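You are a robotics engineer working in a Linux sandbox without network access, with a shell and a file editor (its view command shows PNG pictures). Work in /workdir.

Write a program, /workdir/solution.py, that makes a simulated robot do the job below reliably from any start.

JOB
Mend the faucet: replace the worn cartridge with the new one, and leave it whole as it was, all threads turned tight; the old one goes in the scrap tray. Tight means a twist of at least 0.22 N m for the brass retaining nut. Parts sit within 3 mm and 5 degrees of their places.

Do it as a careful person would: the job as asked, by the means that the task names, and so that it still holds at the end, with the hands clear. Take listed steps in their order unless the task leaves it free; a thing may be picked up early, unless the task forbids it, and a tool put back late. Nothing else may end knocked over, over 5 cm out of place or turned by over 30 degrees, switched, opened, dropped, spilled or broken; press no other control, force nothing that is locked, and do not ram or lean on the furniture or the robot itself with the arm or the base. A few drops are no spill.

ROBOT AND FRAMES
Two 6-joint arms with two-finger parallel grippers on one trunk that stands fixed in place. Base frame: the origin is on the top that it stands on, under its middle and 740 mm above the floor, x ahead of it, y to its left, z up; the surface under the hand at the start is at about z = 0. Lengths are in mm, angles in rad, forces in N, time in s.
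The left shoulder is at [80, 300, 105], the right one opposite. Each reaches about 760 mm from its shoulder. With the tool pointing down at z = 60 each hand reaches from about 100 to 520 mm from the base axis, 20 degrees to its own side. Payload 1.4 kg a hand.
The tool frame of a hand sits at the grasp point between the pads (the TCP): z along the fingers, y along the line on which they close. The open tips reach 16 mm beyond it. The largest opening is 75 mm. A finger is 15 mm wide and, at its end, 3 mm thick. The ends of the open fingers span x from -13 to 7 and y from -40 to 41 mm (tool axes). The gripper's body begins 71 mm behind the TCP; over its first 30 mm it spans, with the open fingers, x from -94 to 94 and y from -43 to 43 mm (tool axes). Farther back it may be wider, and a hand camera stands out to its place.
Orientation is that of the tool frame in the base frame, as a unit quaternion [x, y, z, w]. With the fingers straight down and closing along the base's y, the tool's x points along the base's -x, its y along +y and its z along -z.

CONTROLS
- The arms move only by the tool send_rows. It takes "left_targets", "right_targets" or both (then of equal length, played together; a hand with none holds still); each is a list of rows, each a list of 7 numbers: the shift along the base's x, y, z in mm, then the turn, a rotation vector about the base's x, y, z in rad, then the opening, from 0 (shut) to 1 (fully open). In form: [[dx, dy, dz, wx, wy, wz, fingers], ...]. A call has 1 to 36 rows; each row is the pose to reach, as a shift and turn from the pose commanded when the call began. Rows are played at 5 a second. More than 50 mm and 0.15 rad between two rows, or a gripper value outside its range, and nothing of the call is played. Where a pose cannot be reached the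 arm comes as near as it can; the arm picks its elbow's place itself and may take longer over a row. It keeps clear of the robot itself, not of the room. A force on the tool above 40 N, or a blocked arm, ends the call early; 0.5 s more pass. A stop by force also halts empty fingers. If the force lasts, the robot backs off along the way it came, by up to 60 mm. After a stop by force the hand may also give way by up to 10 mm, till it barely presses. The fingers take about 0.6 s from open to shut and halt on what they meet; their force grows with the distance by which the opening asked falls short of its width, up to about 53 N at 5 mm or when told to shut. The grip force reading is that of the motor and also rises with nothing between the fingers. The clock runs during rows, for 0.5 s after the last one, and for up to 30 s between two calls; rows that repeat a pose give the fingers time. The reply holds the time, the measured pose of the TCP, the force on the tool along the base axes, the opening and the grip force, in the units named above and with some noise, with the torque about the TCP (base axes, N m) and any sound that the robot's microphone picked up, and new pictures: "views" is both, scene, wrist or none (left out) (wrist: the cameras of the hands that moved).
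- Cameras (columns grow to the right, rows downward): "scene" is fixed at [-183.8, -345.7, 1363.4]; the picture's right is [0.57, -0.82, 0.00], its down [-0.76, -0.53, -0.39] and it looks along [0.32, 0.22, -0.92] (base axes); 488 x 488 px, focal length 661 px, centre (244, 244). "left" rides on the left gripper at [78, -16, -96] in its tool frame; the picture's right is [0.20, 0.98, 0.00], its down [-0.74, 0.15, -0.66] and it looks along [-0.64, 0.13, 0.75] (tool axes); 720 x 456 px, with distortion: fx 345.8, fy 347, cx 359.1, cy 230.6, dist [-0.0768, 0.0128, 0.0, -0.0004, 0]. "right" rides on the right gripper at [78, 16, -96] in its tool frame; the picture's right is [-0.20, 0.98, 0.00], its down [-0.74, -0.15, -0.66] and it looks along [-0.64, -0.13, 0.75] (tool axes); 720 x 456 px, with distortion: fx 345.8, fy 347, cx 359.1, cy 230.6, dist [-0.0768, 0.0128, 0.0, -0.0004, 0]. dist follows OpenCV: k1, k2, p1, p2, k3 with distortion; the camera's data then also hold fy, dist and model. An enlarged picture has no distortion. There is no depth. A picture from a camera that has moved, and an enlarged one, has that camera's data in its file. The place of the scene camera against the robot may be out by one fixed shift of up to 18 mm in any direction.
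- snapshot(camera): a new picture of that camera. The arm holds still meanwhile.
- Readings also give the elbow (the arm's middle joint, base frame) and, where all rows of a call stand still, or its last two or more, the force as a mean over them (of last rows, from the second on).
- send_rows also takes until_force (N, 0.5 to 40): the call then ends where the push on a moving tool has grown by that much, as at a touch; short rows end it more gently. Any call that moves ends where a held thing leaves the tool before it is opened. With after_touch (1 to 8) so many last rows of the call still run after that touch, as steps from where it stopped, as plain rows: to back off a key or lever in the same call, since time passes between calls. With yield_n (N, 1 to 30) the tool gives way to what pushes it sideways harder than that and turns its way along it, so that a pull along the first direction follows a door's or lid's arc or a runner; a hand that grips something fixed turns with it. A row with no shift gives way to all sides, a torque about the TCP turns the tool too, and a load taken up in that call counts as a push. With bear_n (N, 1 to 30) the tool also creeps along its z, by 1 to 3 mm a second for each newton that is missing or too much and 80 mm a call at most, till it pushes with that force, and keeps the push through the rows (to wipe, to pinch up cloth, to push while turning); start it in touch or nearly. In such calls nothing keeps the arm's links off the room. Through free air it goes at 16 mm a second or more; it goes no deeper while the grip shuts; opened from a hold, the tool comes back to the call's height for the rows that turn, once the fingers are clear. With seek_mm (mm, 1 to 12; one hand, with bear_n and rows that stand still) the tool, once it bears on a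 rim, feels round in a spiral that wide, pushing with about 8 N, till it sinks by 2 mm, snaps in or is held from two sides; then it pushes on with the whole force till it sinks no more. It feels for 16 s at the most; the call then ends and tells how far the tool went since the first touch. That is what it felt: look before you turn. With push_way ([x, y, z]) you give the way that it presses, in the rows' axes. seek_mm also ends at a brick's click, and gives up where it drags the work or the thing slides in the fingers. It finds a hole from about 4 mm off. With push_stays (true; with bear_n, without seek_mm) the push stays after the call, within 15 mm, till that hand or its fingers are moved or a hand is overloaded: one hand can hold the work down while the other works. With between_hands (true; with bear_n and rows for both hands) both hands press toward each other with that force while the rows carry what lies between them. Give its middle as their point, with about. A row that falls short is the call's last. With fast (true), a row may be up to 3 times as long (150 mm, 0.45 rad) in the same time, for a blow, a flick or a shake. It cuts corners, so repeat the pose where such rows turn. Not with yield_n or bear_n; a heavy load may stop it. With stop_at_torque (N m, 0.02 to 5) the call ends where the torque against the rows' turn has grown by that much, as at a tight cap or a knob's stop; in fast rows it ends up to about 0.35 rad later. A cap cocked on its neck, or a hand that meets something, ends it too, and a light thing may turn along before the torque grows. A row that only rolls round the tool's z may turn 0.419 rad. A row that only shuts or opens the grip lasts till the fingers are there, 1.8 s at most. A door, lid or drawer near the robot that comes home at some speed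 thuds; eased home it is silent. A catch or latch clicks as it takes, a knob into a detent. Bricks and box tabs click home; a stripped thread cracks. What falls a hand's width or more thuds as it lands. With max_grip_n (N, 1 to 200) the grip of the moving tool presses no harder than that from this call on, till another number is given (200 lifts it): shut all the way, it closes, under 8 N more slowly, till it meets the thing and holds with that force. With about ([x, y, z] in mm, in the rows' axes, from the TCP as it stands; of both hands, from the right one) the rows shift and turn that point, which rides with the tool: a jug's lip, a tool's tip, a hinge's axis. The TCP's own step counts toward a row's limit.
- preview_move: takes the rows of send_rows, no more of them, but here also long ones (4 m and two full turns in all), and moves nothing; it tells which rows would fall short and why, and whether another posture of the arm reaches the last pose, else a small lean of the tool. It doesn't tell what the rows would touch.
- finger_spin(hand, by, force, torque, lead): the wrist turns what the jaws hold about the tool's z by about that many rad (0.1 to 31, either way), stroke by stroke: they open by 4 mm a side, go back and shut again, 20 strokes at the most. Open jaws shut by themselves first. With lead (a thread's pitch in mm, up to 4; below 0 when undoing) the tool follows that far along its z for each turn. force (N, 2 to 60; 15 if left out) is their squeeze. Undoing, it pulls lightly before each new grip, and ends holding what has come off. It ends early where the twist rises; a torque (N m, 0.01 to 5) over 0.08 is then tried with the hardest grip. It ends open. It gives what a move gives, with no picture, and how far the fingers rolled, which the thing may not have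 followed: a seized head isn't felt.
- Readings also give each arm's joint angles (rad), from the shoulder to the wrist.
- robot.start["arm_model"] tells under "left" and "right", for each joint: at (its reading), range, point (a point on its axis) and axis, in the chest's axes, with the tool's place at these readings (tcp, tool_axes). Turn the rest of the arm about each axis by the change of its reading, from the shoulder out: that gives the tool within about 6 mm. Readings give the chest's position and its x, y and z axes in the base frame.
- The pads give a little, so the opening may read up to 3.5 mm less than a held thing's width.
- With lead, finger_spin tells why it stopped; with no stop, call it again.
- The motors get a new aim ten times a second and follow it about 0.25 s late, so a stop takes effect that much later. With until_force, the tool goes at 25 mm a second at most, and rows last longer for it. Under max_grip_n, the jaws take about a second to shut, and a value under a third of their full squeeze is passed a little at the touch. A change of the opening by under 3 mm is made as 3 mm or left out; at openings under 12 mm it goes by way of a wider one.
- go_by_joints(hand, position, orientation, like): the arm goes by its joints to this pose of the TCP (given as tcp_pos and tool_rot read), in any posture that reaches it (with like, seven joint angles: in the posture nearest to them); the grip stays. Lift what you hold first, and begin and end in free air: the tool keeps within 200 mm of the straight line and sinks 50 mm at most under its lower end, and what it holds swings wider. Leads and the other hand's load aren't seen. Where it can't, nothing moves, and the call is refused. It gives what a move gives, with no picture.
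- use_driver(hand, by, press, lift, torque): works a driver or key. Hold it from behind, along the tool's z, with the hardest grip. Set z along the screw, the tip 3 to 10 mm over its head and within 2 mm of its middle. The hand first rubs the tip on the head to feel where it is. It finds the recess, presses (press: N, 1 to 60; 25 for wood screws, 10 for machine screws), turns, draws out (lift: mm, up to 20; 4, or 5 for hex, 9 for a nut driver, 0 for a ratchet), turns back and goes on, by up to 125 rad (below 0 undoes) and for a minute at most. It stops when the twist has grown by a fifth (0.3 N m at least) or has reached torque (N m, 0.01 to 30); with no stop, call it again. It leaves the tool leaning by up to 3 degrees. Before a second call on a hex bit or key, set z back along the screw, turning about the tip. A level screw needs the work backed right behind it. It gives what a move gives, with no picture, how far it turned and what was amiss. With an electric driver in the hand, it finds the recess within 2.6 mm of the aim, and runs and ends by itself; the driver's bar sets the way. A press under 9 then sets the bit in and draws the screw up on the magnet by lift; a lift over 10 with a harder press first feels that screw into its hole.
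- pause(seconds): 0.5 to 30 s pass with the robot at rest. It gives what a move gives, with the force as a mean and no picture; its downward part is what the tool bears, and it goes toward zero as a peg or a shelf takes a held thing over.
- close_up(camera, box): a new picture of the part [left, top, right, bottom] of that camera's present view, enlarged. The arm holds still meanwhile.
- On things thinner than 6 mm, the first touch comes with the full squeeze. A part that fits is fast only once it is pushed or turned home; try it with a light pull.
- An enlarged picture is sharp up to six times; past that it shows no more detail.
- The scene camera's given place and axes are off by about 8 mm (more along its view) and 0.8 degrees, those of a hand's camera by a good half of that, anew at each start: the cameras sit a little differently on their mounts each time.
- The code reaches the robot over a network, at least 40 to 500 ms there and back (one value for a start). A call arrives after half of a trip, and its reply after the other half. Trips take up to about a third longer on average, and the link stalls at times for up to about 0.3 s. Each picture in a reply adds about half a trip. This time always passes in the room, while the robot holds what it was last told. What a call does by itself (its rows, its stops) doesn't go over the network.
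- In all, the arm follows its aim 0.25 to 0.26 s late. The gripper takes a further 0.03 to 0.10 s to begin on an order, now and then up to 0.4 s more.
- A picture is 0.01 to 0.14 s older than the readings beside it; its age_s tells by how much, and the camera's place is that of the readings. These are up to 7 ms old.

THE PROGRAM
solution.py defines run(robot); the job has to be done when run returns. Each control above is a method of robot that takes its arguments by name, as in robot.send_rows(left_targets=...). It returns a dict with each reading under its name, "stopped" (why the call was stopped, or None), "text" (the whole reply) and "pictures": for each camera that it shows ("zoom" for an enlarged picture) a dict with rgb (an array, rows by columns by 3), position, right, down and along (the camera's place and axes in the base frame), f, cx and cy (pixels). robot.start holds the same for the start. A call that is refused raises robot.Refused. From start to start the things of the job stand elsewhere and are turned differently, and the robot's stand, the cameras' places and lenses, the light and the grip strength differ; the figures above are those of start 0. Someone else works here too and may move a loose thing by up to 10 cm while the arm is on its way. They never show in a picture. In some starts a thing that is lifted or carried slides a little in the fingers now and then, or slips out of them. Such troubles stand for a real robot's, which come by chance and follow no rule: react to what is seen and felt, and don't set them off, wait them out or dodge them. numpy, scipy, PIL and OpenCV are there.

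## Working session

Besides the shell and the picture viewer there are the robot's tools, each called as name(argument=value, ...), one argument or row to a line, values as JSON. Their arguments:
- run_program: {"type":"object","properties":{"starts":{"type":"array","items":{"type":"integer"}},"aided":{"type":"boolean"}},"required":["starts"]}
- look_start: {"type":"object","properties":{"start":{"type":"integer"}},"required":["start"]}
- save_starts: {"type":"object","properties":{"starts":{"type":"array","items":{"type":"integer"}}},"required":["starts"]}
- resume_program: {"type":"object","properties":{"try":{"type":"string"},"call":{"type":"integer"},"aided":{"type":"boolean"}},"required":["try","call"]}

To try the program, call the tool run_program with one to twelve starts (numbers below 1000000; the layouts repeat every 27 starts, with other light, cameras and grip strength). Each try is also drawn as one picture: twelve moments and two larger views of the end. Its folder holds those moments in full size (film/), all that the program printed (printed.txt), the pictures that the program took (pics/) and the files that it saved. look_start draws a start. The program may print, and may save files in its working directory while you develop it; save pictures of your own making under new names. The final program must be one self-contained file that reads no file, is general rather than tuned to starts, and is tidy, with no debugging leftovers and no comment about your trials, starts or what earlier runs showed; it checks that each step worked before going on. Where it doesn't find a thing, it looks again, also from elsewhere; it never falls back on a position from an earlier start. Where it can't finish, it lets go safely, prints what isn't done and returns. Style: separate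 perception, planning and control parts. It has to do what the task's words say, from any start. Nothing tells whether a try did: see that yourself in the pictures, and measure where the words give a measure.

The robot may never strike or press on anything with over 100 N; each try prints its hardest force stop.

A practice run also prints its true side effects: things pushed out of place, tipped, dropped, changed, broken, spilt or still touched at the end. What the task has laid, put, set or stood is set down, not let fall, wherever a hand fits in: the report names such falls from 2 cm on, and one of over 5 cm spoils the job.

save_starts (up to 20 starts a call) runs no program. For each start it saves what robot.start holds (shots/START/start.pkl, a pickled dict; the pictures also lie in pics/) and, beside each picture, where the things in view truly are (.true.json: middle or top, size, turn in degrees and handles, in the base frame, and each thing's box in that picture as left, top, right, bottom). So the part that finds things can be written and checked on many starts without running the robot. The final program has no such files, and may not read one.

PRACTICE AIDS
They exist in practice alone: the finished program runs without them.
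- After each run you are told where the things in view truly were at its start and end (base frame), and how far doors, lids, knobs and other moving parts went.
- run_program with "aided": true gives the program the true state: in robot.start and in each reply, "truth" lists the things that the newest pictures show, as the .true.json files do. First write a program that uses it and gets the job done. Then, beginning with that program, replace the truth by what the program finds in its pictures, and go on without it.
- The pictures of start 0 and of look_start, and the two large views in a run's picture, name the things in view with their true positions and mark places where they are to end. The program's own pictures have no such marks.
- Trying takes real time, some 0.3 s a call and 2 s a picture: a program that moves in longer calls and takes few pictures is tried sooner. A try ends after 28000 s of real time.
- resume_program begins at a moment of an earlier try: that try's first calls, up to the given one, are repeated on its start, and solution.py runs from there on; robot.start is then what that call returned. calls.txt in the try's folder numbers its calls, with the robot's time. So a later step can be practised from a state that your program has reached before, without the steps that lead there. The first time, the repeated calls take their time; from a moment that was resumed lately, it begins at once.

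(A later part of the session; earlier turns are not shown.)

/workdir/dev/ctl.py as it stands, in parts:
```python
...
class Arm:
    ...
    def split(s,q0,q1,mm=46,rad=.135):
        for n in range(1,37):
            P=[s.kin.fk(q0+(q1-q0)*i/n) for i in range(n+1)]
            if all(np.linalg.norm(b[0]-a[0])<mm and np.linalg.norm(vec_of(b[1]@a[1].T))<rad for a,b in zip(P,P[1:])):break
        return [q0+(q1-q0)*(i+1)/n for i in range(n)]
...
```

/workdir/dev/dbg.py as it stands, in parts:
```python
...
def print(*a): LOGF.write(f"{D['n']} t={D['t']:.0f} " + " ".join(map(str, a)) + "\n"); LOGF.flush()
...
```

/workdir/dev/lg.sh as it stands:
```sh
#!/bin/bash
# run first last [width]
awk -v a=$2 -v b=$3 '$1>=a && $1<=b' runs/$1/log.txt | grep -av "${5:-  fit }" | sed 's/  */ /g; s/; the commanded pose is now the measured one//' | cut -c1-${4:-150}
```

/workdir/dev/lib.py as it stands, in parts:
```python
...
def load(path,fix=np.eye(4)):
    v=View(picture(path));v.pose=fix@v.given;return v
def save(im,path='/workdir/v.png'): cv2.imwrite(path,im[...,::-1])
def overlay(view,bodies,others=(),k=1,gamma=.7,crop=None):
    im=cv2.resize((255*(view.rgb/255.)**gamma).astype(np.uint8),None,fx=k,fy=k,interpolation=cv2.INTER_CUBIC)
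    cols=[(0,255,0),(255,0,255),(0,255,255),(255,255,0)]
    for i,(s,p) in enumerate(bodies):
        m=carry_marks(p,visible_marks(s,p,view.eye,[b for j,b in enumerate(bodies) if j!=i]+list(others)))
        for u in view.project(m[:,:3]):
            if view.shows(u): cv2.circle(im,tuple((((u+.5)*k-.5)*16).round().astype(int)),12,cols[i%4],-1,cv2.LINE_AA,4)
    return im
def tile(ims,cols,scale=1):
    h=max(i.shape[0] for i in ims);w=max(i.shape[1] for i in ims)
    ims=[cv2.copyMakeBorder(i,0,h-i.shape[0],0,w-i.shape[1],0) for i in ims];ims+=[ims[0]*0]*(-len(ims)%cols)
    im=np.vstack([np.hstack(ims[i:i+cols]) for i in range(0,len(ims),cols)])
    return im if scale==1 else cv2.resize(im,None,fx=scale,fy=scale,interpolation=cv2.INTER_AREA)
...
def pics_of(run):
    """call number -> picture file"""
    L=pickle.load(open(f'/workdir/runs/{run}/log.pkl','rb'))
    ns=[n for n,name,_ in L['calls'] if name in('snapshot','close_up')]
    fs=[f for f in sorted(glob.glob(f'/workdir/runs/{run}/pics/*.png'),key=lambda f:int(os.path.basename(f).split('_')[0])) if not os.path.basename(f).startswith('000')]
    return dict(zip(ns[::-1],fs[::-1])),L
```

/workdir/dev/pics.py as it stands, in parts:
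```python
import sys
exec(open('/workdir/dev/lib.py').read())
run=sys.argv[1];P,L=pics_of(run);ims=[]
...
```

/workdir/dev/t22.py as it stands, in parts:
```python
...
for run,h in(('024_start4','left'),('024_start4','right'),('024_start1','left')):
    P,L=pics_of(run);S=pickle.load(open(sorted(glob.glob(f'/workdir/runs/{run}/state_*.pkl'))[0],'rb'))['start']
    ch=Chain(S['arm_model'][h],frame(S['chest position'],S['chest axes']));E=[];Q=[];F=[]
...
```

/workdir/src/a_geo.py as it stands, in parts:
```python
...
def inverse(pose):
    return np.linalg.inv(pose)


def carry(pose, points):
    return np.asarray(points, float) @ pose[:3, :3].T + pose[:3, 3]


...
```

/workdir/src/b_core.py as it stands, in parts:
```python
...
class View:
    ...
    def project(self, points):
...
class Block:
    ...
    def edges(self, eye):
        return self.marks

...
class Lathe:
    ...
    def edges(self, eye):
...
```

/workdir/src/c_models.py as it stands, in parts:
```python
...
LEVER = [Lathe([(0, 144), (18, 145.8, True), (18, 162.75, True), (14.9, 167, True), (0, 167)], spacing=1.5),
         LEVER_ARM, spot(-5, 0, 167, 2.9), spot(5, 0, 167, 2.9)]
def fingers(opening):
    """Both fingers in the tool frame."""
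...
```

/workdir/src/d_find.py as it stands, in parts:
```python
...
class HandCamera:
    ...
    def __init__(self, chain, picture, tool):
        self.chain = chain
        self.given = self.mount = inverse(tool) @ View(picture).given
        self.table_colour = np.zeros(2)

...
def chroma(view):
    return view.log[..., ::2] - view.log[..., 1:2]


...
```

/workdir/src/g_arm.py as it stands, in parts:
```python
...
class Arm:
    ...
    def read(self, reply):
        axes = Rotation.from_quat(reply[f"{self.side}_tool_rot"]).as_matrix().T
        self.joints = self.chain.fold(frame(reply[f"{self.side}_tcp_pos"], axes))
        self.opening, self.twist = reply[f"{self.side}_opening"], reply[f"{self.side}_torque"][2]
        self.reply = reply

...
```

View /workdir/v.png

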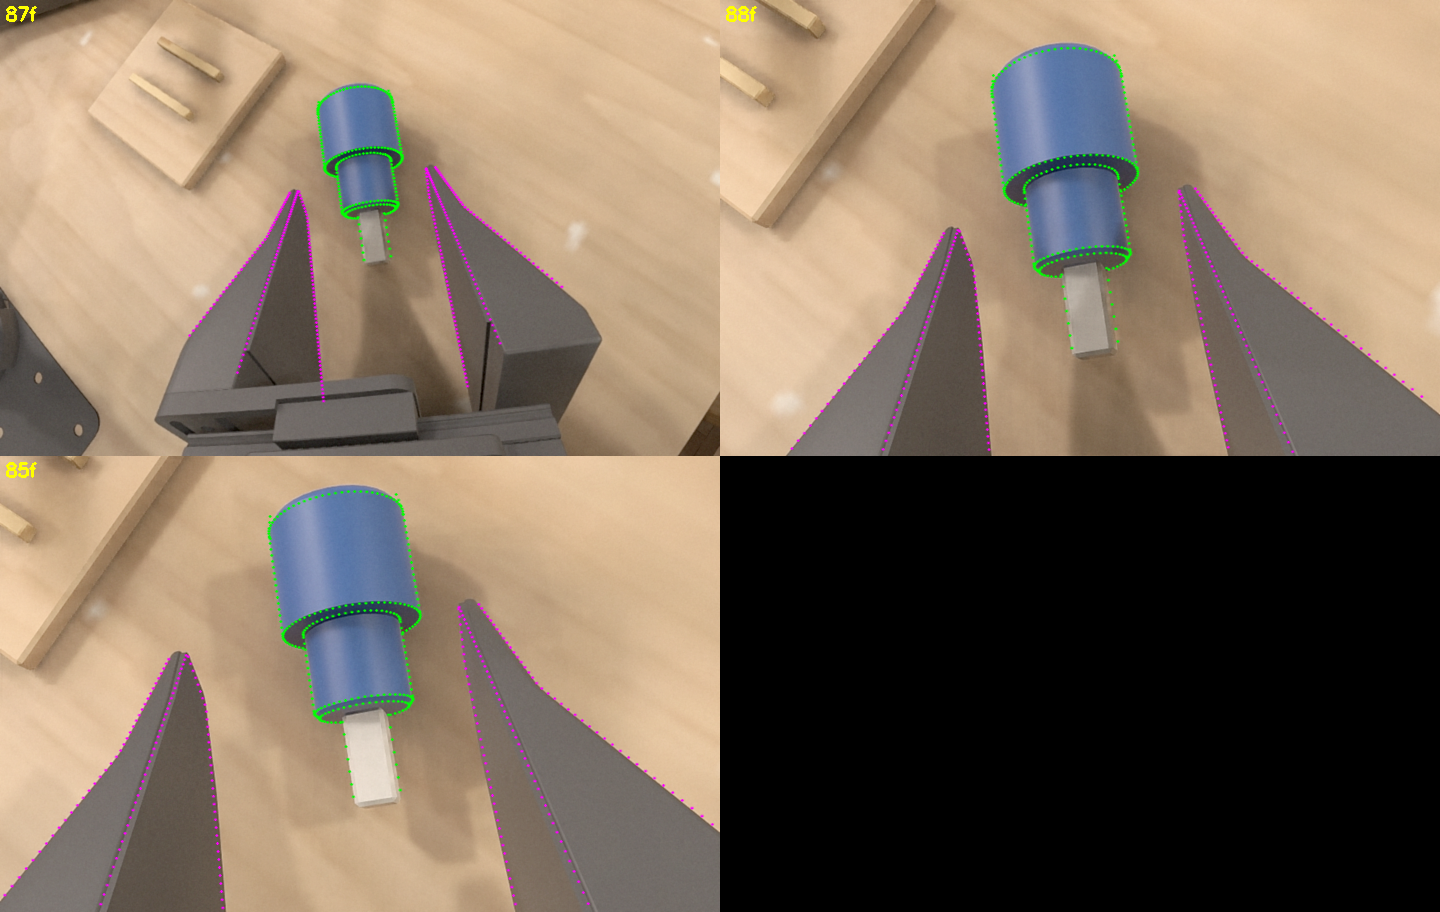

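```bash
cd /workdir; bash dev/lg.sh 032_start35 56 100 150 "  fit \|settle\|slide"; echo ...;  bash dev/lg.sh 032_start35 140 222 150 "  fit \|settle\|slide\|stroke\|shut\|roll"; echo; bash dev/lg.sh 032_start39 56 70 150
```

```text
57 t=88 identify 0.59 [277 -202 50] tilt 7 T [273.0, -197.0, 38.0] yaw -149.0 tilt 10 z [-4.0, 80.0]
58 t=91 travel right [244 -147 224] [-0.2 0.9 -1.3 0.6 -0.2 0.5]
59 t=91 suspects [275 -200 18] T [273.0, -197.0, 38.0] yaw -149.0 tilt 10 z [-4.0, 80.0]
61 t=91 identify 0.76 [277 -195 50] tilt 10 T [273.0, -197.0, 38.0] yaw -149.0 tilt 10 z [-4.0, 80.0]
61 t=91 Done: stand the new cartridge up.
62 t=97 travel right [271 -415 215] [2.9 -1.9 -2.1 0.3 0.2 0.1]
62 t=97 pick left lever lean 12 at [209 37 162] tilt 0
63 t=101 travel left [208 39 213] [-0.6 0.9 2.0 -0.2 -0.0 -0.4]
65 t=101 see lever True [206.9 36.8 162.7] tilt 0 T [178.0, 57.0, 155.0] yaw -128.0 tilt 0 z [144.0, 167.0]
68 t=104 see lever True [206.9 36.8 163.1] tilt 0 T [178.0, 57.0, 155.0] yaw -128.0 tilt 0 z [144.0, 167.0]
70 t=108 shut 34.6 35.0 50.8
70 t=108 lift_off take lever
71 t=110 ! send_rows heard: pop
72 t=111 set_down lever [220 489 15]
73 t=113 ! send_rows heard: thud | stopped in row 4 (left hand): the held thing left the tool
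73 t=113 Trouble: a part slipped from the fingers.
75 t=115 search left lever
78 t=120 travel left [242 150 220] [1.0 0.9 1.2 0.3 -0.3 -0.1]
79 t=120 suspects T [86.0, 47.0, 11.0] yaw 57.0 tilt 179 z [-1.0, 24.0]
80 t=122 travel left [180 98 223] [-1.6 1.7 -1.2 -0.2 0.3 -0.2]
81 t=122 suspects [186 61 48] [158 81 18] [117 43 18] [120 9 18] [207 37 171] T [86.0, 47.0, 11.0] yaw 57.0 tilt 179 z [-1.0, 24.0]
83 t=122 identify 0.69 [204 46 60] tilt 9 T [86.0, 47.0, 11.0] yaw 57.0 tilt 179 z [-1.0, 24.0]
83 t=122 Done: take the lever off.
83 t=122 pick left dome lean 4 at [207 37 129] tilt 0
84 t=130 travel left [207 37 184] [-0.9 1.6 0.0 0.1 0.1 -0.3]
86 t=130 see dome True [207.4 37.6 128.6] tilt 0 T [204.0, 36.0, 129.0] yaw -128.0 tilt 0 z [115.0, 143.0]
89 t=132 see dome True [207.7 37.5 129.0] tilt 0 T [204.0, 36.0, 129.0] yaw -128.0 tilt 0 z [115.0, 143.0]
90 t=134 shut 48.4 48.4 51.0
90 t=134 lift_off take dome
91 t=137 ! send_rows heard: pop
91 t=137 set_down dome [220 492 14]
92 t=144 travel left [220 491 54] [-3.4 0.9 -1.1 0.3 0.5 0.6]
94 t=144 see dome True [216.2 492.5 47.5] tilt 3 T [222.0, 487.0, 49.0] yaw 1.0 tilt 2 z [34.0, 65.0]
...
150 t=242 lift_off take nut
151 t=244 set_down nut [316 492 5]
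151 t=244 Trouble: a pose is out of reach.
151 t=244 set_down nut [316 492 5]
152 t=251 travel left [316 493 64] [0.9 -0.1 0.9 0.1 -0.1 0.0]
154 t=251 see nut True [315.8 492.3 50.3] tilt 0 T [321.0, 487.0, 48.0] yaw -122.0 tilt 2 z [37.0, 60.0]
162 t=260 see nut True [314.6 491.5 14.1] tilt 1 T [321.0, 486.0, 11.0] yaw -120.0 tilt 0 z [0.0, 22.0]
162 t=260 search left nut
163 t=264 travel left [241 453 219] [0.0 -0.3 0.9 0.3 -0.1 0.2]
164 t=264 suspects [309 487 18] [218 521 18] T [321.0, 486.0, 11.0] yaw -120.0 tilt 0 z [0.0, 22.0]
166 t=264 identify 0.85 [313 492 12] tilt 2 T [321.0, 486.0, 11.0] yaw -120.0 tilt 0 z [0.0, 22.0]
166 t=264 Done: unscrew the nut.
166 t=264 pick left worn cartridge lean 8 at [207 38 126] tilt 0
167 t=273 travel left [206 39 190] [-0.0 -1.7 0.4 -0.1 0.2 -0.1]
169 t=273 see worn cartridge True [207.4 37.4 125.8] tilt 0 T [204.0, 37.0, 117.0] yaw -128.0 tilt 0 z [77.0, 156.0]
172 t=276 see worn cartridge True [207.5 37.5 126.3] tilt 0 T [204.0, 37.0, 117.0] yaw -128.0 tilt 0 z [77.0, 156.0]
174 t=281 lift_off take worn cartridge
175 t=284 ! send_rows stopped in row 8 (left hand): the held thing left the tool
175 t=284 Trouble: a part slipped from the fingers.
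177 t=286 search left worn cartridge
180 t=291 travel left [179 98 223] [-2.4 1.2 -0.4 0.3 -0.0 0.3]
181 t=291 suspects [186 61 48] [158 81 18] [116 43 18] [120 9 18] [208 38 123] T [204.0, 36.0, 117.0] yaw -127.0 tilt 0 z [77.0, 156.0]
183 t=291 identify 0.41 [201 25 53] tilt 89 T [204.0, 36.0, 117.0] yaw -127.0 tilt 0 z [77.0, 156.0]
185 t=291 identify 0.43 [192 54 31] tilt 84 T [204.0, 36.0, 117.0] yaw -127.0 tilt 0 z [77.0, 156.0]
187 t=291 identify 0.46 [117 30 35] tilt 1 T [204.0, 36.0, 117.0] yaw -127.0 tilt 0 z [77.0, 156.0]
189 t=291 identify 0.47 [118 30 34] tilt 1 T [204.0, 36.0, 117.0] yaw -127.0 tilt 0 z [77.0, 156.0]
191 t=291 identify 0.79 [206 39 127] tilt 0 T [204.0, 36.0, 117.0] yaw -127.0 tilt 0 z [77.0, 156.0]
191 t=291 pick left worn cartridge lean 8 at [208 38 127] tilt 0
192 t=305 travel left [207 39 192] [-0.0 -1.6 -1.8 0.2 -0.1 -0.3]
194 t=305 see worn cartridge True [206.8 37.2 126.8] tilt 0 T [204.0, 36.0, 117.0] yaw -127.0 tilt 0 z [77.0, 156.0]
197 t=308 see worn cartridge True [206.8 37.3 127.6] tilt 0 T [204.0, 36.0, 117.0] yaw -127.0 tilt 0 z [77.0, 156.0]
199 t=312 lift_off take worn cartridge
201 t=320 travel left [368 414 225] [-4.0 -1.8 -3.7 -0.2 0.9 0.4]
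203 t=323 travel left [180 508 225] [-2.3 -1.9 -0.0 0.2 0.4 -0.2]
205 t=324 travel left [244 454 225] [-0.9 -1.0 -1.0 -0.3 0.4 0.2]
207 t=326 travel left [286 382 225] [0.9 0.5 -1.6 -0.4 0.2 0.4]
209 t=328 travel left [300 300 225] [-1.8 -1.5 0.7 0.3 -0.3 -0.4]
211 t=329 travel left [286 218 225] [-1.4 -1.0 -1.3 -0.1 0.6 -0.0]
213 t=331 travel left [244 146 225] [0.5 0.9 -1.3 0.3 0.2 -0.3]
215 t=332 travel left [180 92 225] [1.0 0.2 1.0 -0.2 -0.0 0.1]
216 t=332 Trouble: the scrap tray is not to be seen.
216 t=332 set_down worn cartridge [140 548 31]
217 t=339 travel left [140 547 98] [-3.5 -0.2 0.9 0.0 0.2 -0.4]
219 t=339 see worn cartridge True [135.5 545.7 84.3] tilt 1 T [143.0, 544.0, 73.0] yaw 8.0 tilt 2 z [33.0, 113.0]

56 t=109 see lever True [240.2 -42.6 162.5] tilt 0 T [198.0, -54.0, 155.0] yaw -72.0 tilt 0 z [144.0, 167.0]
59 t=113 see lever True [240.7 -42.7 163.2] tilt 0 T [198.0, -54.0, 155.0] yaw -72.0 tilt 0 z [144.0, 167.0]
60 t=117 settle [-0.6 -1.2 -0.9 -0.3 0.2 -0.0] sag [-0.3 0.1 2.1 2.0 0.2 -0.1]
61 t=119 shut 34.6 35.1 55.3
61 t=119 lift_off take lever
62 t=120 slide z=185.6 push 0 [0.1 -0.1 -21.6 -2.9 2.1 -0.0] f [-1 -4 -16]
63 t=122 ! send_rows heard: pop
63 t=122 slide z=185.6 push 8 [1.2 2.5 14.0 2.7 -1.7 -0.0] f [0 -1 -4]
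63 t=122 set_down lever [306 -331 15]
63 t=122 Trouble: a pose is out of reach.
63 t=122 set_down lever [306 -331 15]
64 t=127 travel right [301 -330 56] [-2.2 -1.1 -1.3 -0.0 0.7 0.0]
66 t=127 see lever True [302.7 -331.6 54.5] tilt 13 T [270.0, -312.0, 40.0] yaw -121.0 tilt 14 z [16.0, 64.0]
67 t=131 slide z=27.0 push 0 [-2.1 0.2 -1.7 0.6 0.5 0.1] f [-0 -0 0]
68 t=132 slide z=21.0 push 0 [-2.5 0.4 -0.3 0.5 0.6 -0.0] f [-0 -1 2]
69 t=134 slide z=15.0 push 0 [-2.4 0.5 5.3 0.3 0.6 0.2] f [-2 -0 10]
```

```bash
cd /workdir; bash dev/lg.sh 032_start35 452 511 160 "XXX" | grep -v "fit FAUCET"
```

```text
453 t=695 fit DOME r0 0.75 [-0.0 0.0 0.2 -0.1 -0.0 0.0]
453 t=695 gauge dome lift 0.2 yaw 0.0 T [204.0, 36.0, 129.0] yaw -125.0 tilt 0 z [115.0, 143.0]
453 t=695 Done: put the dome on.
453 t=695 pick left lever lean 35 at [204 46 60] tilt 9
454 t=699 travel left [206 52 110] [-0.2 1.1 0.0 -0.1 -0.5 0.3]
456 t=699 fit LEVER r30 0.28 [7.3 22.7 -1.1 -0.7 0.2 3.4]
456 t=699 fit LEVER r30 0.36 [1.7 9.3 -11.0 6.3 1.0 1.5]
456 t=699 see lever False [204.2 46.2 60.0] tilt 9 T [86.0, 47.0, 11.0] yaw 57.0 tilt 179 z [-1.0, 24.0]
456 t=699 Trouble: the lever is not where it was.
456 t=699 search left lever
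457 t=705 travel left [180 97 223] [-1.3 1.8 1.5 -0.3 -0.0 0.3]
458 t=705 suspects [186 61 48] [158 81 18] [117 43 18] [120 9 18] [206 37 170] T [86.0, 47.0, 11.0] yaw 57.0 tilt 179 z [-1.0, 24.0]
460 t=705 fit LEVER r20 0.71 [18.6 -12.4 5.5 -0.3 -1.0 132.6]
460 t=705 fit LEVER r20 0.39 [7.3 -2.4 8.1 -0.3 0.4 115.6]
460 t=705 fit LEVER r20 0.78 [13.1 -20.0 4.2 -9.2 -6.2 130.3]
460 t=705 fit LEVER r20 0.38 [28.8 -16.1 1.5 2.8 -3.8 118.6]
460 t=705 identify 0.78 [199 41 45] tilt 171 T [86.0, 47.0, 11.0] yaw 57.0 tilt 179 z [-1.0, 24.0]
460 t=705 pick left lever lean 135 at [199 41 45] tilt 171
461 t=712 travel left [190 43 114] [0.6 -3.2 0.0 -0.0 -0.1 0.1]
463 t=712 fit LEVER r30 0.25 [0.9 -0.9 -0.6 0.6 0.6 -6.9]
463 t=712 fit LEVER r30 0.24 [-1.6 -3.7 1.2 7.3 7.3 1.7]
463 t=712 see lever False [199.2 41.3 44.9] tilt 171 T [86.0, 47.0, 11.0] yaw 57.0 tilt 179 z [-1.0, 24.0]
463 t=712 Trouble: the lever is not where it was.
463 t=712 search left lever
464 t=716 travel left [180 97 223] [1.0 1.1 0.6 0.5 -0.0 0.1]
465 t=716 suspects [186 61 48] [158 81 18] [258 -21 48] [117 43 18] [206 37 170] T [86.0, 47.0, 11.0] yaw 57.0 tilt 179 z [-1.0, 24.0]
467 t=716 fit LEVER r20 0.71 [17.2 -12.5 6.3 -2.7 -1.4 132.8]
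467 t=716 fit LEVER r20 0.40 [7.7 -2.8 4.7 4.0 -6.5 119.0]
467 t=716 fit LEVER r20 0.65 [13.1 -18.8 1.5 -1.6 -10.9 59.3]
467 t=716 fit LEVER r20 0.48 [22.2 -11.9 1.0 7.6 -4.4 119.9]
467 t=716 identify 0.71 [204 47 61] tilt 9 T [86.0, 47.0, 11.0] yaw 57.0 tilt 179 z [-1.0, 24.0]
467 t=716 pick left lever lean 25 at [204 47 61] tilt 9
468 t=724 travel left [205 51 112] [0.5 -0.2 -1.1 0.1 -0.2 -0.1]
470 t=724 fit LEVER r30 0.46 [2.2 7.6 7.1 -2.5 -0.7 0.6]
470 t=724 see lever True [205.8 54.7 68.5] tilt 11 T [86.0, 47.0, 11.0] yaw 57.0 tilt 179 z [-1.0, 24.0]
473 t=727 fit LEVER r30 0.26 [21.7 -9.6 -3.3 -0.6 -0.9 0.6]
473 t=727 fit LEVER r30 0.26 [8.7 -6.4 -2.7 10.9 -3.7 -5.5]
473 t=727 see lever False [205.8 54.7 68.5] tilt 11 T [86.0, 47.0, 11.0] yaw 57.0 tilt 179 z [-1.0, 24.0]
474 t=731 settle [0.9 1.7 0.2 0.3 -0.1 0.4] sag [-1.0 3.4 1.8 -1.5 0.0 0.5]
475 t=734 settle [-0.6 0.4 0.7 0.1 0.0 0.2] sag [-1.0 1.1 2.0 0.6 -0.4 0.9]
476 t=736 shut 34.6 45.3 50.9
476 t=736 Trouble: the fingers missed the lever.
478 t=738 pick left lever lean 35 at [206 55 69] tilt 11
479 t=740 travel left [207 60 118] [0.3 -0.2 0.2 -0.4 -0.3 -0.3]
481 t=740 fit LEVER r30 0.39 [1.4 2.9 -1.7 2.3 -0.4 6.6]
481 t=740 fit LEVER r30 0.34 [-0.5 -1.0 -5.3 -9.9 -8.2 3.3]
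481 t=740 see lever False [205.8 54.7 68.5] tilt 11 T [86.0, 47.0, 11.0] yaw 57.0 tilt 179 z [-1.0, 24.0]
481 t=740 Trouble: the lever is not where it was.
481 t=740 search left lever
482 t=746 travel left [180 97 223] [1.4 -1.5 -0.0 0.1 0.1 0.1]
483 t=746 suspects [187 61 48] [158 80 18] [117 43 18] [121 9 18] [206 37 170] T [86.0, 47.0, 11.0] yaw 57.0 tilt 179 z [-1.0, 24.0]
485 t=746 fit LEVER r20 0.76 [17.9 -12.4 5.1 -1.5 -2.9 133.3]
485 t=746 fit LEVER r20 0.39 [-30.4 17.1 3.4 -6.9 0.3 136.2]
485 t=746 fit LEVER r20 0.67 [12.8 -18.2 6.8 -3.1 -11.5 44.8]
485 t=746 fit LEVER r20 0.35 [-8.5 23.9 2.7 1.4 0.5 -32.0]
485 t=746 identify 0.76 [204 47 60] tilt 8 T [86.0, 47.0, 11.0] yaw 57.0 tilt 179 z [-1.0, 24.0]
485 t=746 pick left lever lean 35 at [204 47 60] tilt 8
486 t=754 travel left [206 53 110] [-1.8 -3.1 0.6 -0.1 -0.2 -0.3]
488 t=754 fit LEVER r30 0.46 [-0.3 4.6 3.5 -2.0 -2.6 -6.1]
488 t=754 see lever True [204.2 51.6 63.8] tilt 8 T [86.0, 47.0, 11.0] yaw 57.0 tilt 179 z [-1.0, 24.0]
491 t=757 fit LEVER r30 0.36 [19.7 -21.6 0.5 0.7 1.1 -3.5]
491 t=757 fit LEVER r30 0.47 [14.4 -10.6 -0.2 13.2 5.9 -3.1]
491 t=757 see lever True [218.6 41.0 63.6] tilt 12 T [86.0, 47.0, 11.0] yaw 57.0 tilt 179 z [-1.0, 24.0]
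492 t=761 settle [-11.3 14.2 0.7 3.2 2.5 -0.4] sag [-1.2 -3.9 6.2 8.0 -0.8 2.3]
493 t=765 settle [-11.6 13.7 0.8 3.2 2.5 -0.4] sag [-1.4 -8.0 8.0 8.0 -1.2 3.7]
494 t=768 settle [-11.6 13.4 0.9 3.2 2.5 -0.6] sag [-1.7 -8.0 8.0 8.0 -1.6 5.1]
495 t=771 settle [-11.1 13.7 1.0 3.2 2.5 -0.6] sag [-1.9 -8.0 8.0 8.0 -2.1 6.5]
495 t=771 Trouble: the fingers do not get to the lever.
495 t=771 pick left lever lean 16 at [219 41 64] tilt 12
496 t=776 travel left [221 43 114] [-2.5 -0.4 -2.9 0.2 -0.1 -1.1]
498 t=776 fit LEVER r30 0.25 [-2.9 23.3 -3.4 1.2 0.8 0.9]
498 t=776 fit LEVER r30 0.31 [-5.8 15.9 -9.4 -8.0 16.3 6.4]
498 t=776 see lever False [218.6 41.0 63.6] tilt 12 T [86.0, 47.0, 11.0] yaw 57.0 tilt 179 z [-1.0, 24.0]
498 t=776 Trouble: the lever is not where it was.
498 t=776 search left lever
499 t=782 travel left [180 97 223] [1.0 -1.9 1.2 -0.4 -0.3 -0.2]
500 t=782 suspects [186 61 48] [255 -21 48] [158 81 18] [117 43 18] [206 37 170] T [86.0, 47.0, 11.0] yaw 57.0 tilt 179 z [-1.0, 24.0]
502 t=782 fit LEVER r20 0.78 [14.0 -16.2 5.6 -4.4 -3.1 133.4]
502 t=782 fit LEVER r20 0.37 [7.0 -9.1 2.8 4.9 -1.5 122.5]
502 t=782 fit LEVER r20 0.67 [13.7 -19.1 1.9 -3.8 -11.4 44.4]
502 t=782 fit LEVER r20 0.34 [-10.6 24.9 12.8 -2.9 -3.3 -31.4]
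502 t=782 identify 0.78 [200 43 61] tilt 8 T [86.0, 47.0, 11.0] yaw 57.0 tilt 179 z [-1.0, 24.0]
502 t=782 pick left lever lean 30 at [200 43 61] tilt 8
503 t=790 travel left [202 48 111] [2.9 -4.2 -0.7 -0.5 -0.9 -0.9]
505 t=790 fit LEVER r30 0.50 [5.5 8.7 5.1 -0.1 -1.0 -1.4]
505 t=790 see lever True [205.9 52.0 65.8] tilt 7 T [86.0, 47.0, 11.0] yaw 57.0 tilt 179 z [-1.0, 24.0]
508 t=793 fit LEVER r30 0.30 [21.5 -6.8 -1.1 -0.4 -1.7 -7.4]
508 t=793 fit LEVER r30 0.30 [22.0 -7.5 -1.3 -1.1 -2.8 -5.6]
508 t=793 see lever False [205.9 52.0 65.8] tilt 7 T [86.0, 47.0, 11.0] yaw 57.0 tilt 179 z [-1.0, 24.0]
509 t=797 settle [1.7 -2.6 0.9 -0.1 -0.4 -0.7] sag [-0.7 -5.2 4.6 2.7 -2.3 5.7]
510 t=800 settle [0.9 -0.1 -1.2 0.2 -0.1 -0.1] sag [-1.5 -1.9 4.8 0.3 -1.2 5.2]
511 t=802 shut 34.6 47.3 50.7
511 t=802 Trouble: the fingers missed the lever.
511 t=802 Stopped: the fingers missed the lever. Not done: put the lever on, see the worn cartridge in the tray.
```

```bash
cd /workdir; X="  fit \|settle\|slide\|stroke\|roll\|travel"; bash dev/lg.sh 032_start29 194 215 130 "$X" | head -14;  echo; bash dev/lg.sh 032_start33 135 215 135 "$X" | head -50; echo; bash dev/lg.sh 032_start43 255 300 135 "$X"
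```

```text
194 t=320 TESTDROP new cartridge [206 1 193]
196 t=323 Trouble: a part was let slip.
199 t=328 search left new cartridge
201 t=331 suspects [252 -78 18] [286 -59 18] [256 -112 18] [206 2 122] T [199.0, -14.0, 142.0] yaw 39.0 tilt 51 z [102.0, 182.0]
203 t=331 identify 0.36 [260 -94 14] tilt 92 T [199.0, -14.0, 142.0] yaw 39.0 tilt 51 z [102.0, 182.0]
205 t=331 identify 0.40 [270 -76 12] tilt 88 T [199.0, -14.0, 142.0] yaw 39.0 tilt 51 z [102.0, 182.0]
207 t=331 identify 0.00 T [199.0, -14.0, 142.0] yaw 39.0 tilt 51 z [102.0, 182.0]
209 t=331 identify 0.31 [200 20 155] tilt 5 T [199.0, -14.0, 142.0] yaw 39.0 tilt 51 z [102.0, 182.0]
211 t=339 suspects T [199.0, -14.0, 142.0] yaw 39.0 tilt 51 z [102.0, 182.0]
213 t=341 suspects T [199.0, -14.0, 142.0] yaw 39.0 tilt 51 z [102.0, 182.0]
215 t=343 suspects T [199.0, -14.0, 142.0] yaw 39.0 tilt 51 z [102.0, 182.0]

135 t=271 TESTDROP dome [335 -166 85]
137 t=274 Trouble: a part was let slip.
139 t=276 search right dome
141 t=281 suspects [365 -180 18] [320 -218 18] [392 -157 18] [377 -214 18] T [330.0, -160.0, 85.0] yaw -150.0 tilt 3 z [70.0, 100.0]
143 t=281 identify 0.70 [384 -191 7] tilt 178 T [330.0, -160.0, 85.0] yaw -150.0 tilt 3 z [70.0, 100.0]
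143 t=281 pick right dome lean 150 at [384 -191 7] tilt 178
146 t=291 see dome True [385.4 -181.6 -5.5] tilt 178 T [330.0, -160.0, 85.0] yaw -150.0 tilt 3 z [70.0, 100.0]
149 t=295 see dome True [386.2 -181.9 -1.0] tilt 178 T [330.0, -160.0, 85.0] yaw -150.0 tilt 3 z [70.0, 100.0]
153 t=308 shut 48.4 48.1 54.3
153 t=308 lift_off take dome
154 t=311 take_over dome
157 t=316 see dome True [212.1 -136.6 308.2] tilt 95 T [199.0, -149.0, 307.0] yaw 1.0 tilt 90 z [272.0, 342.0]
162 t=327 see dome True [242.3 -73.8 271.1] tilt 87 T [230.0, -71.0, 270.0] yaw -2.0 tilt 87 z [234.0, 305.0]
165 t=331 see dome True [240.3 -75.5 270.5] tilt 87 T [230.0, -71.0, 269.0] yaw -2.0 tilt 87 z [234.0, 305.0]
168 t=345 shut 48.4 60.9 53.8
172 t=356 Trouble: the fingers missed the dome.
172 t=356 set_down dome [386 -182 -1]
173 t=359 TESTDROP dome [387 -177 183]
174 t=361 ! send_rows heard: thud
175 t=362 Trouble: a part was let slip.
177 t=365 search right dome
179 t=370 suspects [411 -195 18] [411 -161 18] [411 -127 18] [449 -191 18] T [298.0, -133.0, 14.0] yaw 131.0 tilt 0 z [0.0, 28.0]
181 t=370 identify 0.26 [430 -198 13] tilt 96 T [298.0, -133.0, 14.0] yaw 131.0 tilt 0 z [0.0, 28.0]
183 t=370 identify 0.27 [429 -182 23] tilt 88 T [298.0, -133.0, 14.0] yaw 131.0 tilt 0 z [0.0, 28.0]
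185 t=370 identify 0.46 [428 -124 23] tilt 88 T [298.0, -133.0, 14.0] yaw 131.0 tilt 0 z [0.0, 28.0]
187 t=370 identify 0.32 [447 -212 17] tilt 11 T [298.0, -133.0, 14.0] yaw 131.0 tilt 0 z [0.0, 28.0]
189 t=382 suspects [405 -245 18] [435 -226 18] [318 -222 18] [401 -279 18] T [298.0, -133.0, 14.0] yaw 131.0 tilt 0 z [0.0, 28.0]
191 t=382 identify 0.41 [423 -261 22] tilt 89 T [298.0, -133.0, 14.0] yaw 131.0 tilt 0 z [0.0, 28.0]
193 t=382 identify 0.40 [444 -211 18] tilt 91 T [298.0, -133.0, 14.0] yaw 131.0 tilt 0 z [0.0, 28.0]
195 t=382 identify 0.24 [297 -211 23] tilt 1 T [298.0, -133.0, 14.0] yaw 131.0 tilt 0 z [0.0, 28.0]
197 t=382 identify 0.36 [422 -261 16] tilt 97 T [298.0, -133.0, 14.0] yaw 131.0 tilt 0 z [0.0, 28.0]
199 t=395 suspects [412 -177 18] [408 -226 18] [446 -226 18] [317 -211 18] T [298.0, -133.0, 14.0] yaw 131.0 tilt 0 z [0.0, 28.0]
201 t=395 identify 0.34 [430 -186 21] tilt 96 T [298.0, -133.0, 14.0] yaw 131.0 tilt 0 z [0.0, 28.0]
203 t=395 identify 0.27 [418 -244 29] tilt 177 T [298.0, -133.0, 14.0] yaw 131.0 tilt 0 z [0.0, 28.0]
205 t=395 identify 0.34 [449 -202 22] tilt 92 T [298.0, -133.0, 14.0] yaw 131.0 tilt 0 z [0.0, 28.0]
207 t=395 identify 0.38 [319 -213 18] tilt 87 T [298.0, -133.0, 14.0] yaw 131.0 tilt 0 z [0.0, 28.0]
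209 t=407 suspects [299 -290 18] [394 -339 18] [436 -366 18] [155 -215 18] T [298.0, -133.0, 14.0] yaw 131.0 tilt 0 z [0.0, 28.0]
211 t=407 identify 0.26 [314 -271 24] tilt 179 T [298.0, -133.0, 14.0] yaw 131.0 tilt 0 z [0.0, 28.0]
213 t=407 identify 0.45 [407 -363 31] tilt 94 T [298.0, -133.0, 14.0] yaw 131.0 tilt 0 z [0.0, 28.0]
215 t=407 identify 0.39 [424 -371 15] tilt 6 T [298.0, -133.0, 14.0] yaw 131.0 tilt 0 z [0.0, 28.0]

255 t=431 TESTDROP nut toss [380 -235 212]
256 t=432 ! send_rows heard: thud
257 t=434 Trouble: a part was let slip.
259 t=436 search right nut
261 t=441 suspects [288 -309 18] [542 -218 18] [253 -305 18] [280 -438 18] T [557.0, -213.0, 11.0] yaw -81.0 tilt 0 z [0.0, 22.0]
263 t=441 identify 0.69 [273 -320 43] tilt 81 T [557.0, -213.0, 11.0] yaw -81.0 tilt 0 z [0.0, 22.0]
263 t=441 pick right nut lean 90 at [273 -320 43] tilt 81
266 t=449 see nut True [267.1 -330.2 29.8] tilt 100 
269 t=453 see nut False [267.1 -330.2 29.8] tilt 100 
271 t=459 shut 36.8 0.0 35.7
271 t=459 Trouble: the fingers missed the nut.
273 t=461 pick right nut lean 105 at [267 -330 30] tilt 100
276 t=465 see nut True [258.9 -326.4 35.3] tilt 112 T [557.0, -213.0, 11.0] yaw -81.0 tilt 0 z [0.0, 22.0]
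279 t=469 see nut True [281.8 -328.6 9.9] tilt 128 T [557.0, -213.0, 11.0] yaw -81.0 tilt 0 z [0.0, 22.0]
283 t=484 Trouble: the fingers do not get to the nut.
283 t=484 pick right nut lean 120 at [282 -329 10] tilt 128
286 t=488 see nut True [269.8 -306.6 -7.8] tilt 122 
286 t=488 pick right nut lean 135 at [270 -307 -8] tilt 122
289 t=493 see nut True [266.4 -313.8 3.9] tilt 105 
292 t=497 see nut True [273.4 -311.9 3.3] tilt 95 
296 t=512 Trouble: the fingers do not get to the nut.
296 t=512 pick right nut lean 105 at [273 -312 3] tilt 95
299 t=517 see nut True [297.6 -326.9 -13.3] tilt 108 
299 t=517 pick right nut lean 120 at [298 -327 -13] tilt 108
```

```bash
cd /workdir; X="  fit \|settle\|slide\|stroke\|roll\|travel"; bash dev/lg.sh 032_start40 84 160 135 "$X"; echo ...; bash dev/lg.sh 032_start40 250 300 135 "$X" | uniq
```

```text
85 t=155 shut 48.4 48.5 52.9
85 t=155 lift_off take dome
86 t=158 ! send_rows heard: pop | stopped in row 10 (right hand): the held thing left the tool
86 t=158 Trouble: a part slipped from the fingers.
88 t=160 search right dome
92 t=166 suspects [109 -169 18] [75 -161 18] [196 -336 18] [314 32 18] [189 -153 144] T [172.0, -158.0, 130.0] yaw -99.0 tilt 0 z [116.
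94 t=166 identify 0.38 [98 -176 25] tilt 100 T [172.0, -158.0, 130.0] yaw -99.0 tilt 0 z [116.0, 144.0]
96 t=166 identify 0.32 [96 -174 26] tilt 98 T [172.0, -158.0, 130.0] yaw -99.0 tilt 0 z [116.0, 144.0]
98 t=166 identify 0.36 [203 -354 13] tilt 85 T [172.0, -158.0, 130.0] yaw -99.0 tilt 0 z [116.0, 144.0]
100 t=166 identify 0.36 [302 28 16] tilt 3 T [172.0, -158.0, 130.0] yaw -99.0 tilt 0 z [116.0, 144.0]
102 t=166 identify 0.87 [189 -151 119] tilt 176 T [172.0, -158.0, 130.0] yaw -99.0 tilt 0 z [116.0, 144.0]
103 t=184 pick left dome lean 150 at [189 -151 119] tilt 176
106 t=190 see dome True [194.1 -170.9 112.0] tilt 175 T [172.0, -158.0, 130.0] yaw -99.0 tilt 0 z [116.0, 144.0]
109 t=193 see dome False [194.1 -170.9 112.0] tilt 175 T [172.0, -158.0, 130.0] yaw -99.0 tilt 0 z [116.0, 144.0]
113 t=207 shut 48.4 44.6 52.4
113 t=207 Trouble: the fingers missed the dome.
115 t=209 pick left dome lean 150 at [194 -171 112] tilt 175
118 t=212 see dome True [189.1 -152.6 119.2] tilt 170 T [172.0, -158.0, 130.0] yaw -100.0 tilt 0 z [116.0, 144.0]
121 t=216 see dome False [189.1 -152.6 119.2] tilt 170 T [172.0, -158.0, 130.0] yaw -100.0 tilt 0 z [116.0, 144.0]
122 t=219 shut 48.4 48.8 52.7
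122 t=219 lift_off take dome
123 t=222 take_over dome
126 t=228 see dome False [263.3 136.2 279.4] tilt 91 T [263.0, 136.0, 285.0] yaw -14.0 tilt 90 z [252.0, 317.0]
131 t=239 see dome True [316.7 61.4 285.2] tilt 78 T [307.0, 56.0, 281.0] yaw -14.0 tilt 90 z [249.0, 313.0]
134 t=243 see dome True [312.3 68.2 290.9] tilt 73 T [307.0, 56.0, 281.0] yaw -14.0 tilt 90 z [249.0, 314.0]
136 t=250 shut 48.4 48.0 53.2
140 t=259 set_down dome [228 -484 14]
141 t=264 ! send_rows heard: thud | stopped in row 16 (right hand): the held thing left the tool
141 t=264 Trouble: a part slipped from the fingers.
143 t=266 search right dome
147 t=272 suspects [250 -339 18] [280 -237 18] [258 -263 18] [216 -350 18] T [232.0, -258.0, 14.0] yaw -56.0 tilt 180 z [0.0, 28.0]
149 t=272 identify 0.61 [245 -358 20] tilt 100 T [232.0, -258.0, 14.0] yaw -56.0 tilt 180 z [0.0, 28.0]
151 t=272 identify 0.45 [263 -236 14] tilt 3 T [232.0, -258.0, 14.0] yaw -56.0 tilt 180 z [0.0, 28.0]
153 t=272 identify 0.63 [252 -250 -2] tilt 176 T [232.0, -258.0, 14.0] yaw -56.0 tilt 180 z [0.0, 28.0]
155 t=272 identify 0.43 [226 -372 25] tilt 96 T [232.0, -258.0, 14.0] yaw -56.0 tilt 180 z [0.0, 28.0]
157 t=284 suspects [288 -362 18] [273 -396 18] [258 -275 18] [235 -249 18] T [232.0, -258.0, 14.0] yaw -56.0 tilt 180 z [0.0, 28.0]
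159 t=284 identify 0.40 [270 -376 19] tilt 92 T [232.0, -258.0, 14.0] yaw -56.0 tilt 180 z [0.0, 28.0]
...
253 t=481 shut 31.4 31.3 53.3
255 t=489 lift_off take nut
256 t=491 ! send_rows stopped in row 8 (right hand): the held thing left the tool
256 t=491 Trouble: a part slipped from the fingers.
258 t=494 search right nut
262 t=502 suspects [94 -165 18] [60 -158 18] [196 -335 18] [314 32 18] [188 -153 131] T [172.0, -158.0, 128.0] yaw 54.0 tilt 0 z [117.0
264 t=502 identify 0.28 [66 -177 7] tilt 84 T [172.0, -158.0, 128.0] yaw 54.0 tilt 0 z [117.0, 139.0]
266 t=502 identify 0.24 [66 -176 9] tilt 88 T [172.0, -158.0, 128.0] yaw 54.0 tilt 0 z [117.0, 139.0]
268 t=502 identify 0.37 [221 -322 18] tilt 88 T [172.0, -158.0, 128.0] yaw 54.0 tilt 0 z [117.0, 139.0]
270 t=502 identify 0.32 [320 26 15] tilt 88 T [172.0, -158.0, 128.0] yaw 54.0 tilt 0 z [117.0, 139.0]
272 t=502 identify 0.66 [190 -148 127] tilt 173 T [172.0, -158.0, 128.0] yaw 54.0 tilt 0 z [117.0, 139.0]
273 t=521 pick left nut lean 150 at [190 -148 127] tilt 173
276 t=526 see nut True [182.9 -135.9 123.4] tilt 174 T [172.0, -158.0, 128.0] yaw 54.0 tilt 0 z [117.0, 139.0]
279 t=530 see nut True [187.7 -155.0 121.9] tilt 174 T [172.0, -158.0, 128.0] yaw 54.0 tilt 0 z [117.0, 139.0]
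282 t=540 shut 36.8 36.7 52.9
282 t=540 lift_off take nut
283 t=542 take_over nut
286 t=547 see nut True [311.6 7.2 309.5] tilt 97 T [311.0, 5.0, 312.0] yaw 152.0 tilt 84 z [290.0, 334.0]
291 t=558 see nut True [320.7 -68.7 274.3] tilt 103 T [307.0, -73.0, 276.0] yaw 147.0 tilt 90 z [255.0, 296.0]
294 t=562 see nut False [320.7 -68.7 274.3] tilt 103 T [307.0, -73.0, 275.0] yaw 147.0 tilt 90 z [255.0, 296.0]
296 t=572 shut 31.4 39.6 52.5
300 t=582 Trouble: the fingers missed the nut.
300 t=582 Trouble: there is no room for the nut.
300 t=582 Stopped: there is no room for the nut. Not done: unscrew the nut, take the worn cartridge out, put the new cartridge in, scre
```

```bash
cd /workdir; rm -f v.png; python3 - <<'E'
exec(open('/workdir/dev/lib.py').read())
ims=[]
for run,ns in (('032_start35',(81,82+1)),('032_start29',(201,209)),('032_start40',(102,147,153)),('032_start43',(261,)),('032_start33',(143,179))):
    P,L=pics_of(run)
    for n in ns:
        v=load(P[n]);im=v.rgb.copy();k=330/im.shape[0];im=cv2.resize(im,None,fx=k,fy=k,interpolation=cv2.INTER_AREA);cv2.putText(im,run[-2:]+':%d'%n,(5,20),0,.6,(255,255,0),2);ims.append(im)
rows=[[]]
for im in ims:
    if sum(i.shape[1] for i in rows[-1])+im.shape[1]>1450: rows.append([])
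    rows[-1].append(im)
save(tile([np.hstack(r) for r in rows],1))
L=pickle.load(open('runs/032_start33/log.pkl','rb'));last=None
for n,name,r in L['calls']:
    for t in r.get('truth') or []:
        if t['name']=='leaflet' and t['centre']!=last: last=t['centre'];print(n,last)
E
```

```text
1 [497.0, -223.0, 133.0]
153 [516.0, -229.0, 133.0]
282 [565.0, -234.0, 133.0]
283 [565.0, -235.0, 133.0]
284 [566.0, -235.0, 133.0]
298 [634.0, -223.0, 133.0]
```

View /workdir/v.png

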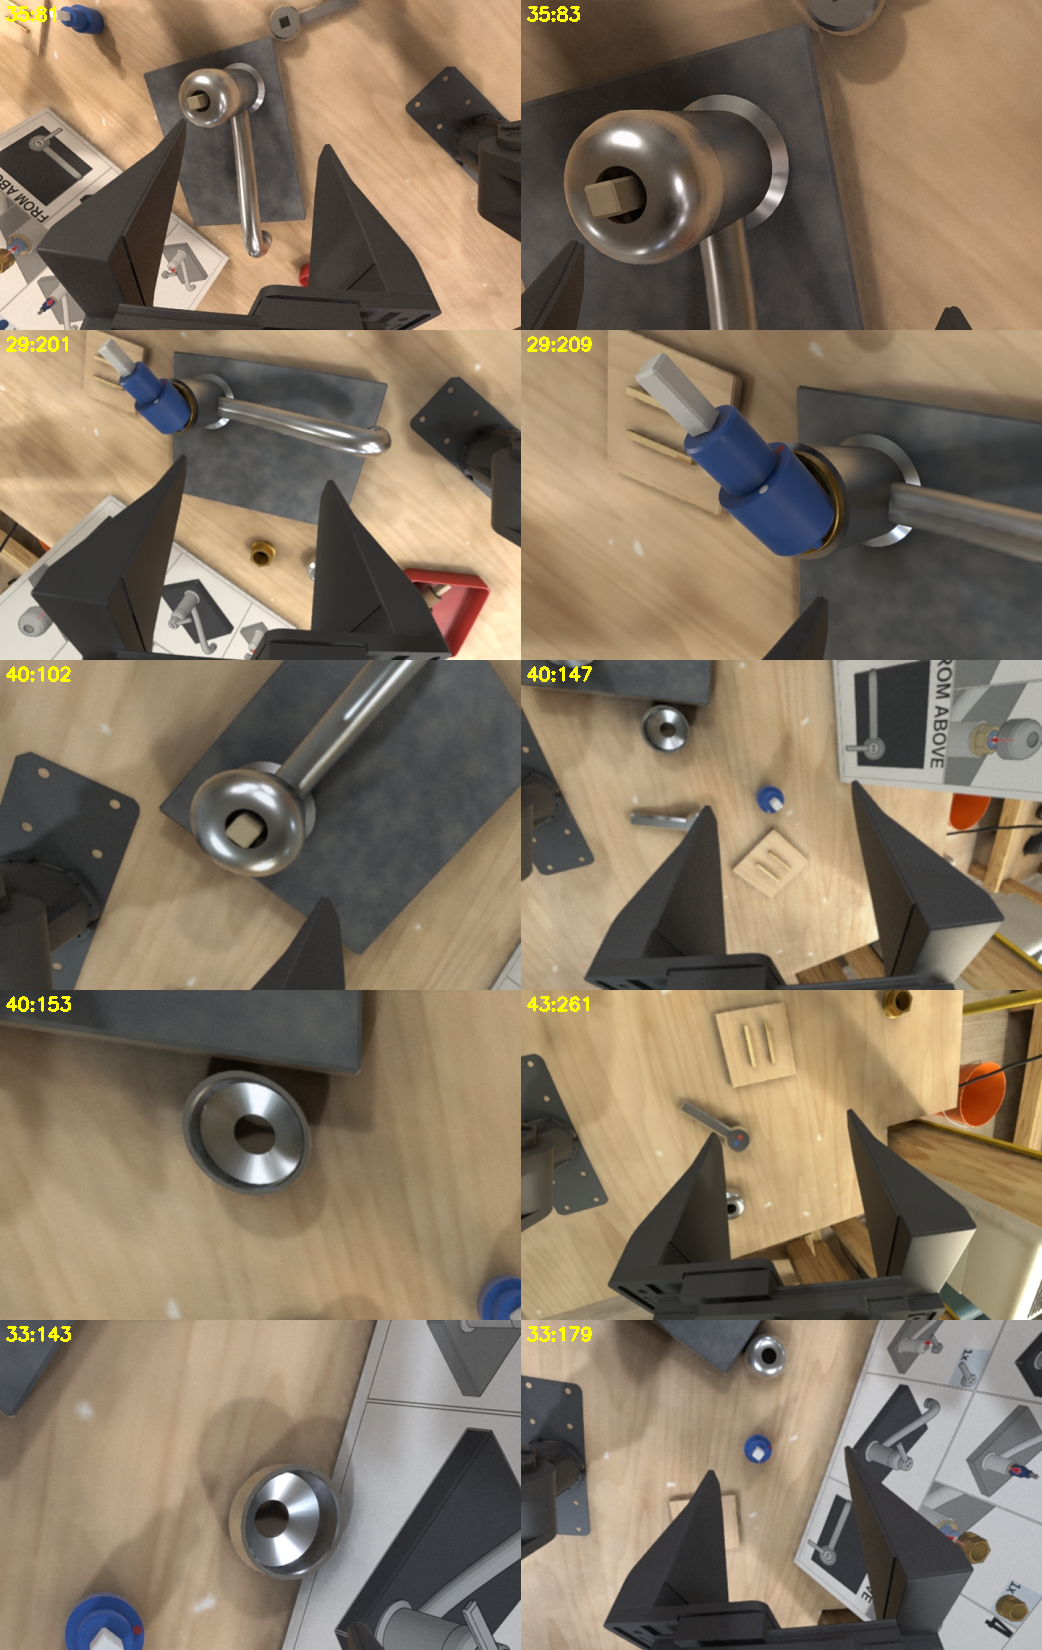

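```bash
cd /workdir; cat > dev/t43.py <<'E'
exec(open('/workdir/dev/lib.py').read())
R={}
for d in sorted(glob.glob('runs/032_start*')):
    run=d.split('/')[1];P,L=pics_of(run);S=pickle.load(open(sorted(glob.glob(d+'/state_*'))[0],'rb'))
    tc=[a['cam']['table_colour'] for a in S['arms']];seen={}
    for f in L['fits']:
        if 'FAUCET' in f['solids'] or f['out'][1]<.6 or len(f['views'])<2: continue
        sol=globals()[f['solids']];c=carry(f['out'][0],sol[0].middle)
        T=[t for t in f['truth'] if f['solids'].lower() in t['name'] and np.linalg.norm(np.subtract(t['centre'],c))<(55 if sol is LEVER else 30)]
        if not T: continue
        name=T[0]['name'];seen[name]=seen.get(name,0)+1
        if seen[name]%2: continue
        n,pose=f['views'][1];v=load(P[n]);v.pose=pose
        m=np.zeros(v.rgb.shape[:2],np.uint8);cv2.fillConvexPoly(m,cv2.convexHull(v.project(carry(f['out'][0],sol[0].edges(carry(inverse(f['out'][0]),v.eye))[:,:3])).astype(np.int32)),1)
        for s in fingers(f['opening']): cv2.fillConvexPoly(m,cv2.convexHull(v.project(carry(f['tool'],s.corners)).astype(np.int32)),0)
        if m.sum()<500: continue
        t=chroma(v)[m>0]-tc[f['side']]
        R.setdefault(name,[]).append([*np.median(t,0),np.mean(np.linalg.norm(t,axis=1)>.12)])
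    print(run,np.array(tc).ravel())
for k,v in R.items(): print(k,len(v));print(np.percentile(v,[0,10,50,90,100],axis=0).T)
E
python3 dev/t43.py
```

```text
032_start29 [ 0.2  -0.25  0.14 -0.21]
032_start31 [ 0.13 -0.24  0.14 -0.24]
032_start33 [ 0.11 -0.15  0.15 -0.14]
032_start35 [ 0.21 -0.27  0.19 -0.21]
032_start37 [ 0.19 -0.24  0.17 -0.23]
032_start38 [ 0.14 -0.25  0.17 -0.26]
032_start39 [ 0.13 -0.19  0.16 -0.21]
032_start40 [ 0.12 -0.2   0.08 -0.18]
032_start42 [ 0.13 -0.21  0.17 -0.2 ]
032_start43 [ 0.14 -0.27  0.13 -0.2 ]
032_start46 [ 0.12 -0.19  0.15 -0.18]
032_start47 [ 0.16 -0.19  0.15 -0.17]
faucet lever 23
[[-0.15 -0.14 -0.11 -0.07 -0.07]
 [ 0.06  0.06  0.16  0.2   0.21]
 [ 0.38  0.39  0.74  0.78  0.78]]
chrome dome 39
[[-0.11 -0.1  -0.09 -0.06  0.  ]
 [ 0.    0.09  0.12  0.15  0.15]
 [ 0.4   0.49  0.59  0.69  0.71]]
brass retaining nut 46
[[ 0.05  0.07  0.09  0.15  0.17]
 [-0.45 -0.41 -0.36 -0.29 -0.26]
 [ 0.63  0.83  0.93  0.97  0.99]]
new cartridge 83
[[-0.48 -0.42 -0.36 -0.24 -0.15]
 [ 0.28  0.43  0.57  0.62  0.64]
 [ 0.81  0.94  0.96  0.99  1.  ]]
worn cartridge 10
[[ 0.03  0.03  0.06  0.09  0.1 ]
 [-0.05 -0.04 -0.02 -0.    0.  ]
 [ 0.08  0.15  0.28  0.35  0.45]]
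```

```bash
cd /workdir; rm -f v.png; python3 - <<'E'
exec(open('/workdir/dev/lib.py').read())
ims=[]
for run,ns in (('032_start33',(143,146,149,162,165)),('032_start40',(131,134,291,294)),('032_start35',(187,))):
    P,L=pics_of(run)
    for n in ns:
        v=load(P[n]);im=(255*(v.rgb/255.)**.7).astype(np.uint8)
        fits=[f for f in L['fits'] if any(m==n for m,_ in f['views'])];f=max(fits,key=lambda f:f['out'][1])
        v.pose=dict(f['views'])[n];S=sum((globals()[k] for k in f['solids'].split('+')),[])
        if run[-2:]!='35': im=overlay(v,[(S,f['out'][0])])
        im=im[40:-40,170:-170] if run[-2:]!='35' else im[:376,170:-170]
        cv2.putText(im:=im.copy(),run[-2:]+':%d %.2f'%(n,f['out'][1]),(5,20),0,.6,(255,255,0),2);ims.append(im)
save(tile(ims,4))
E
```

```text
(no output)
```

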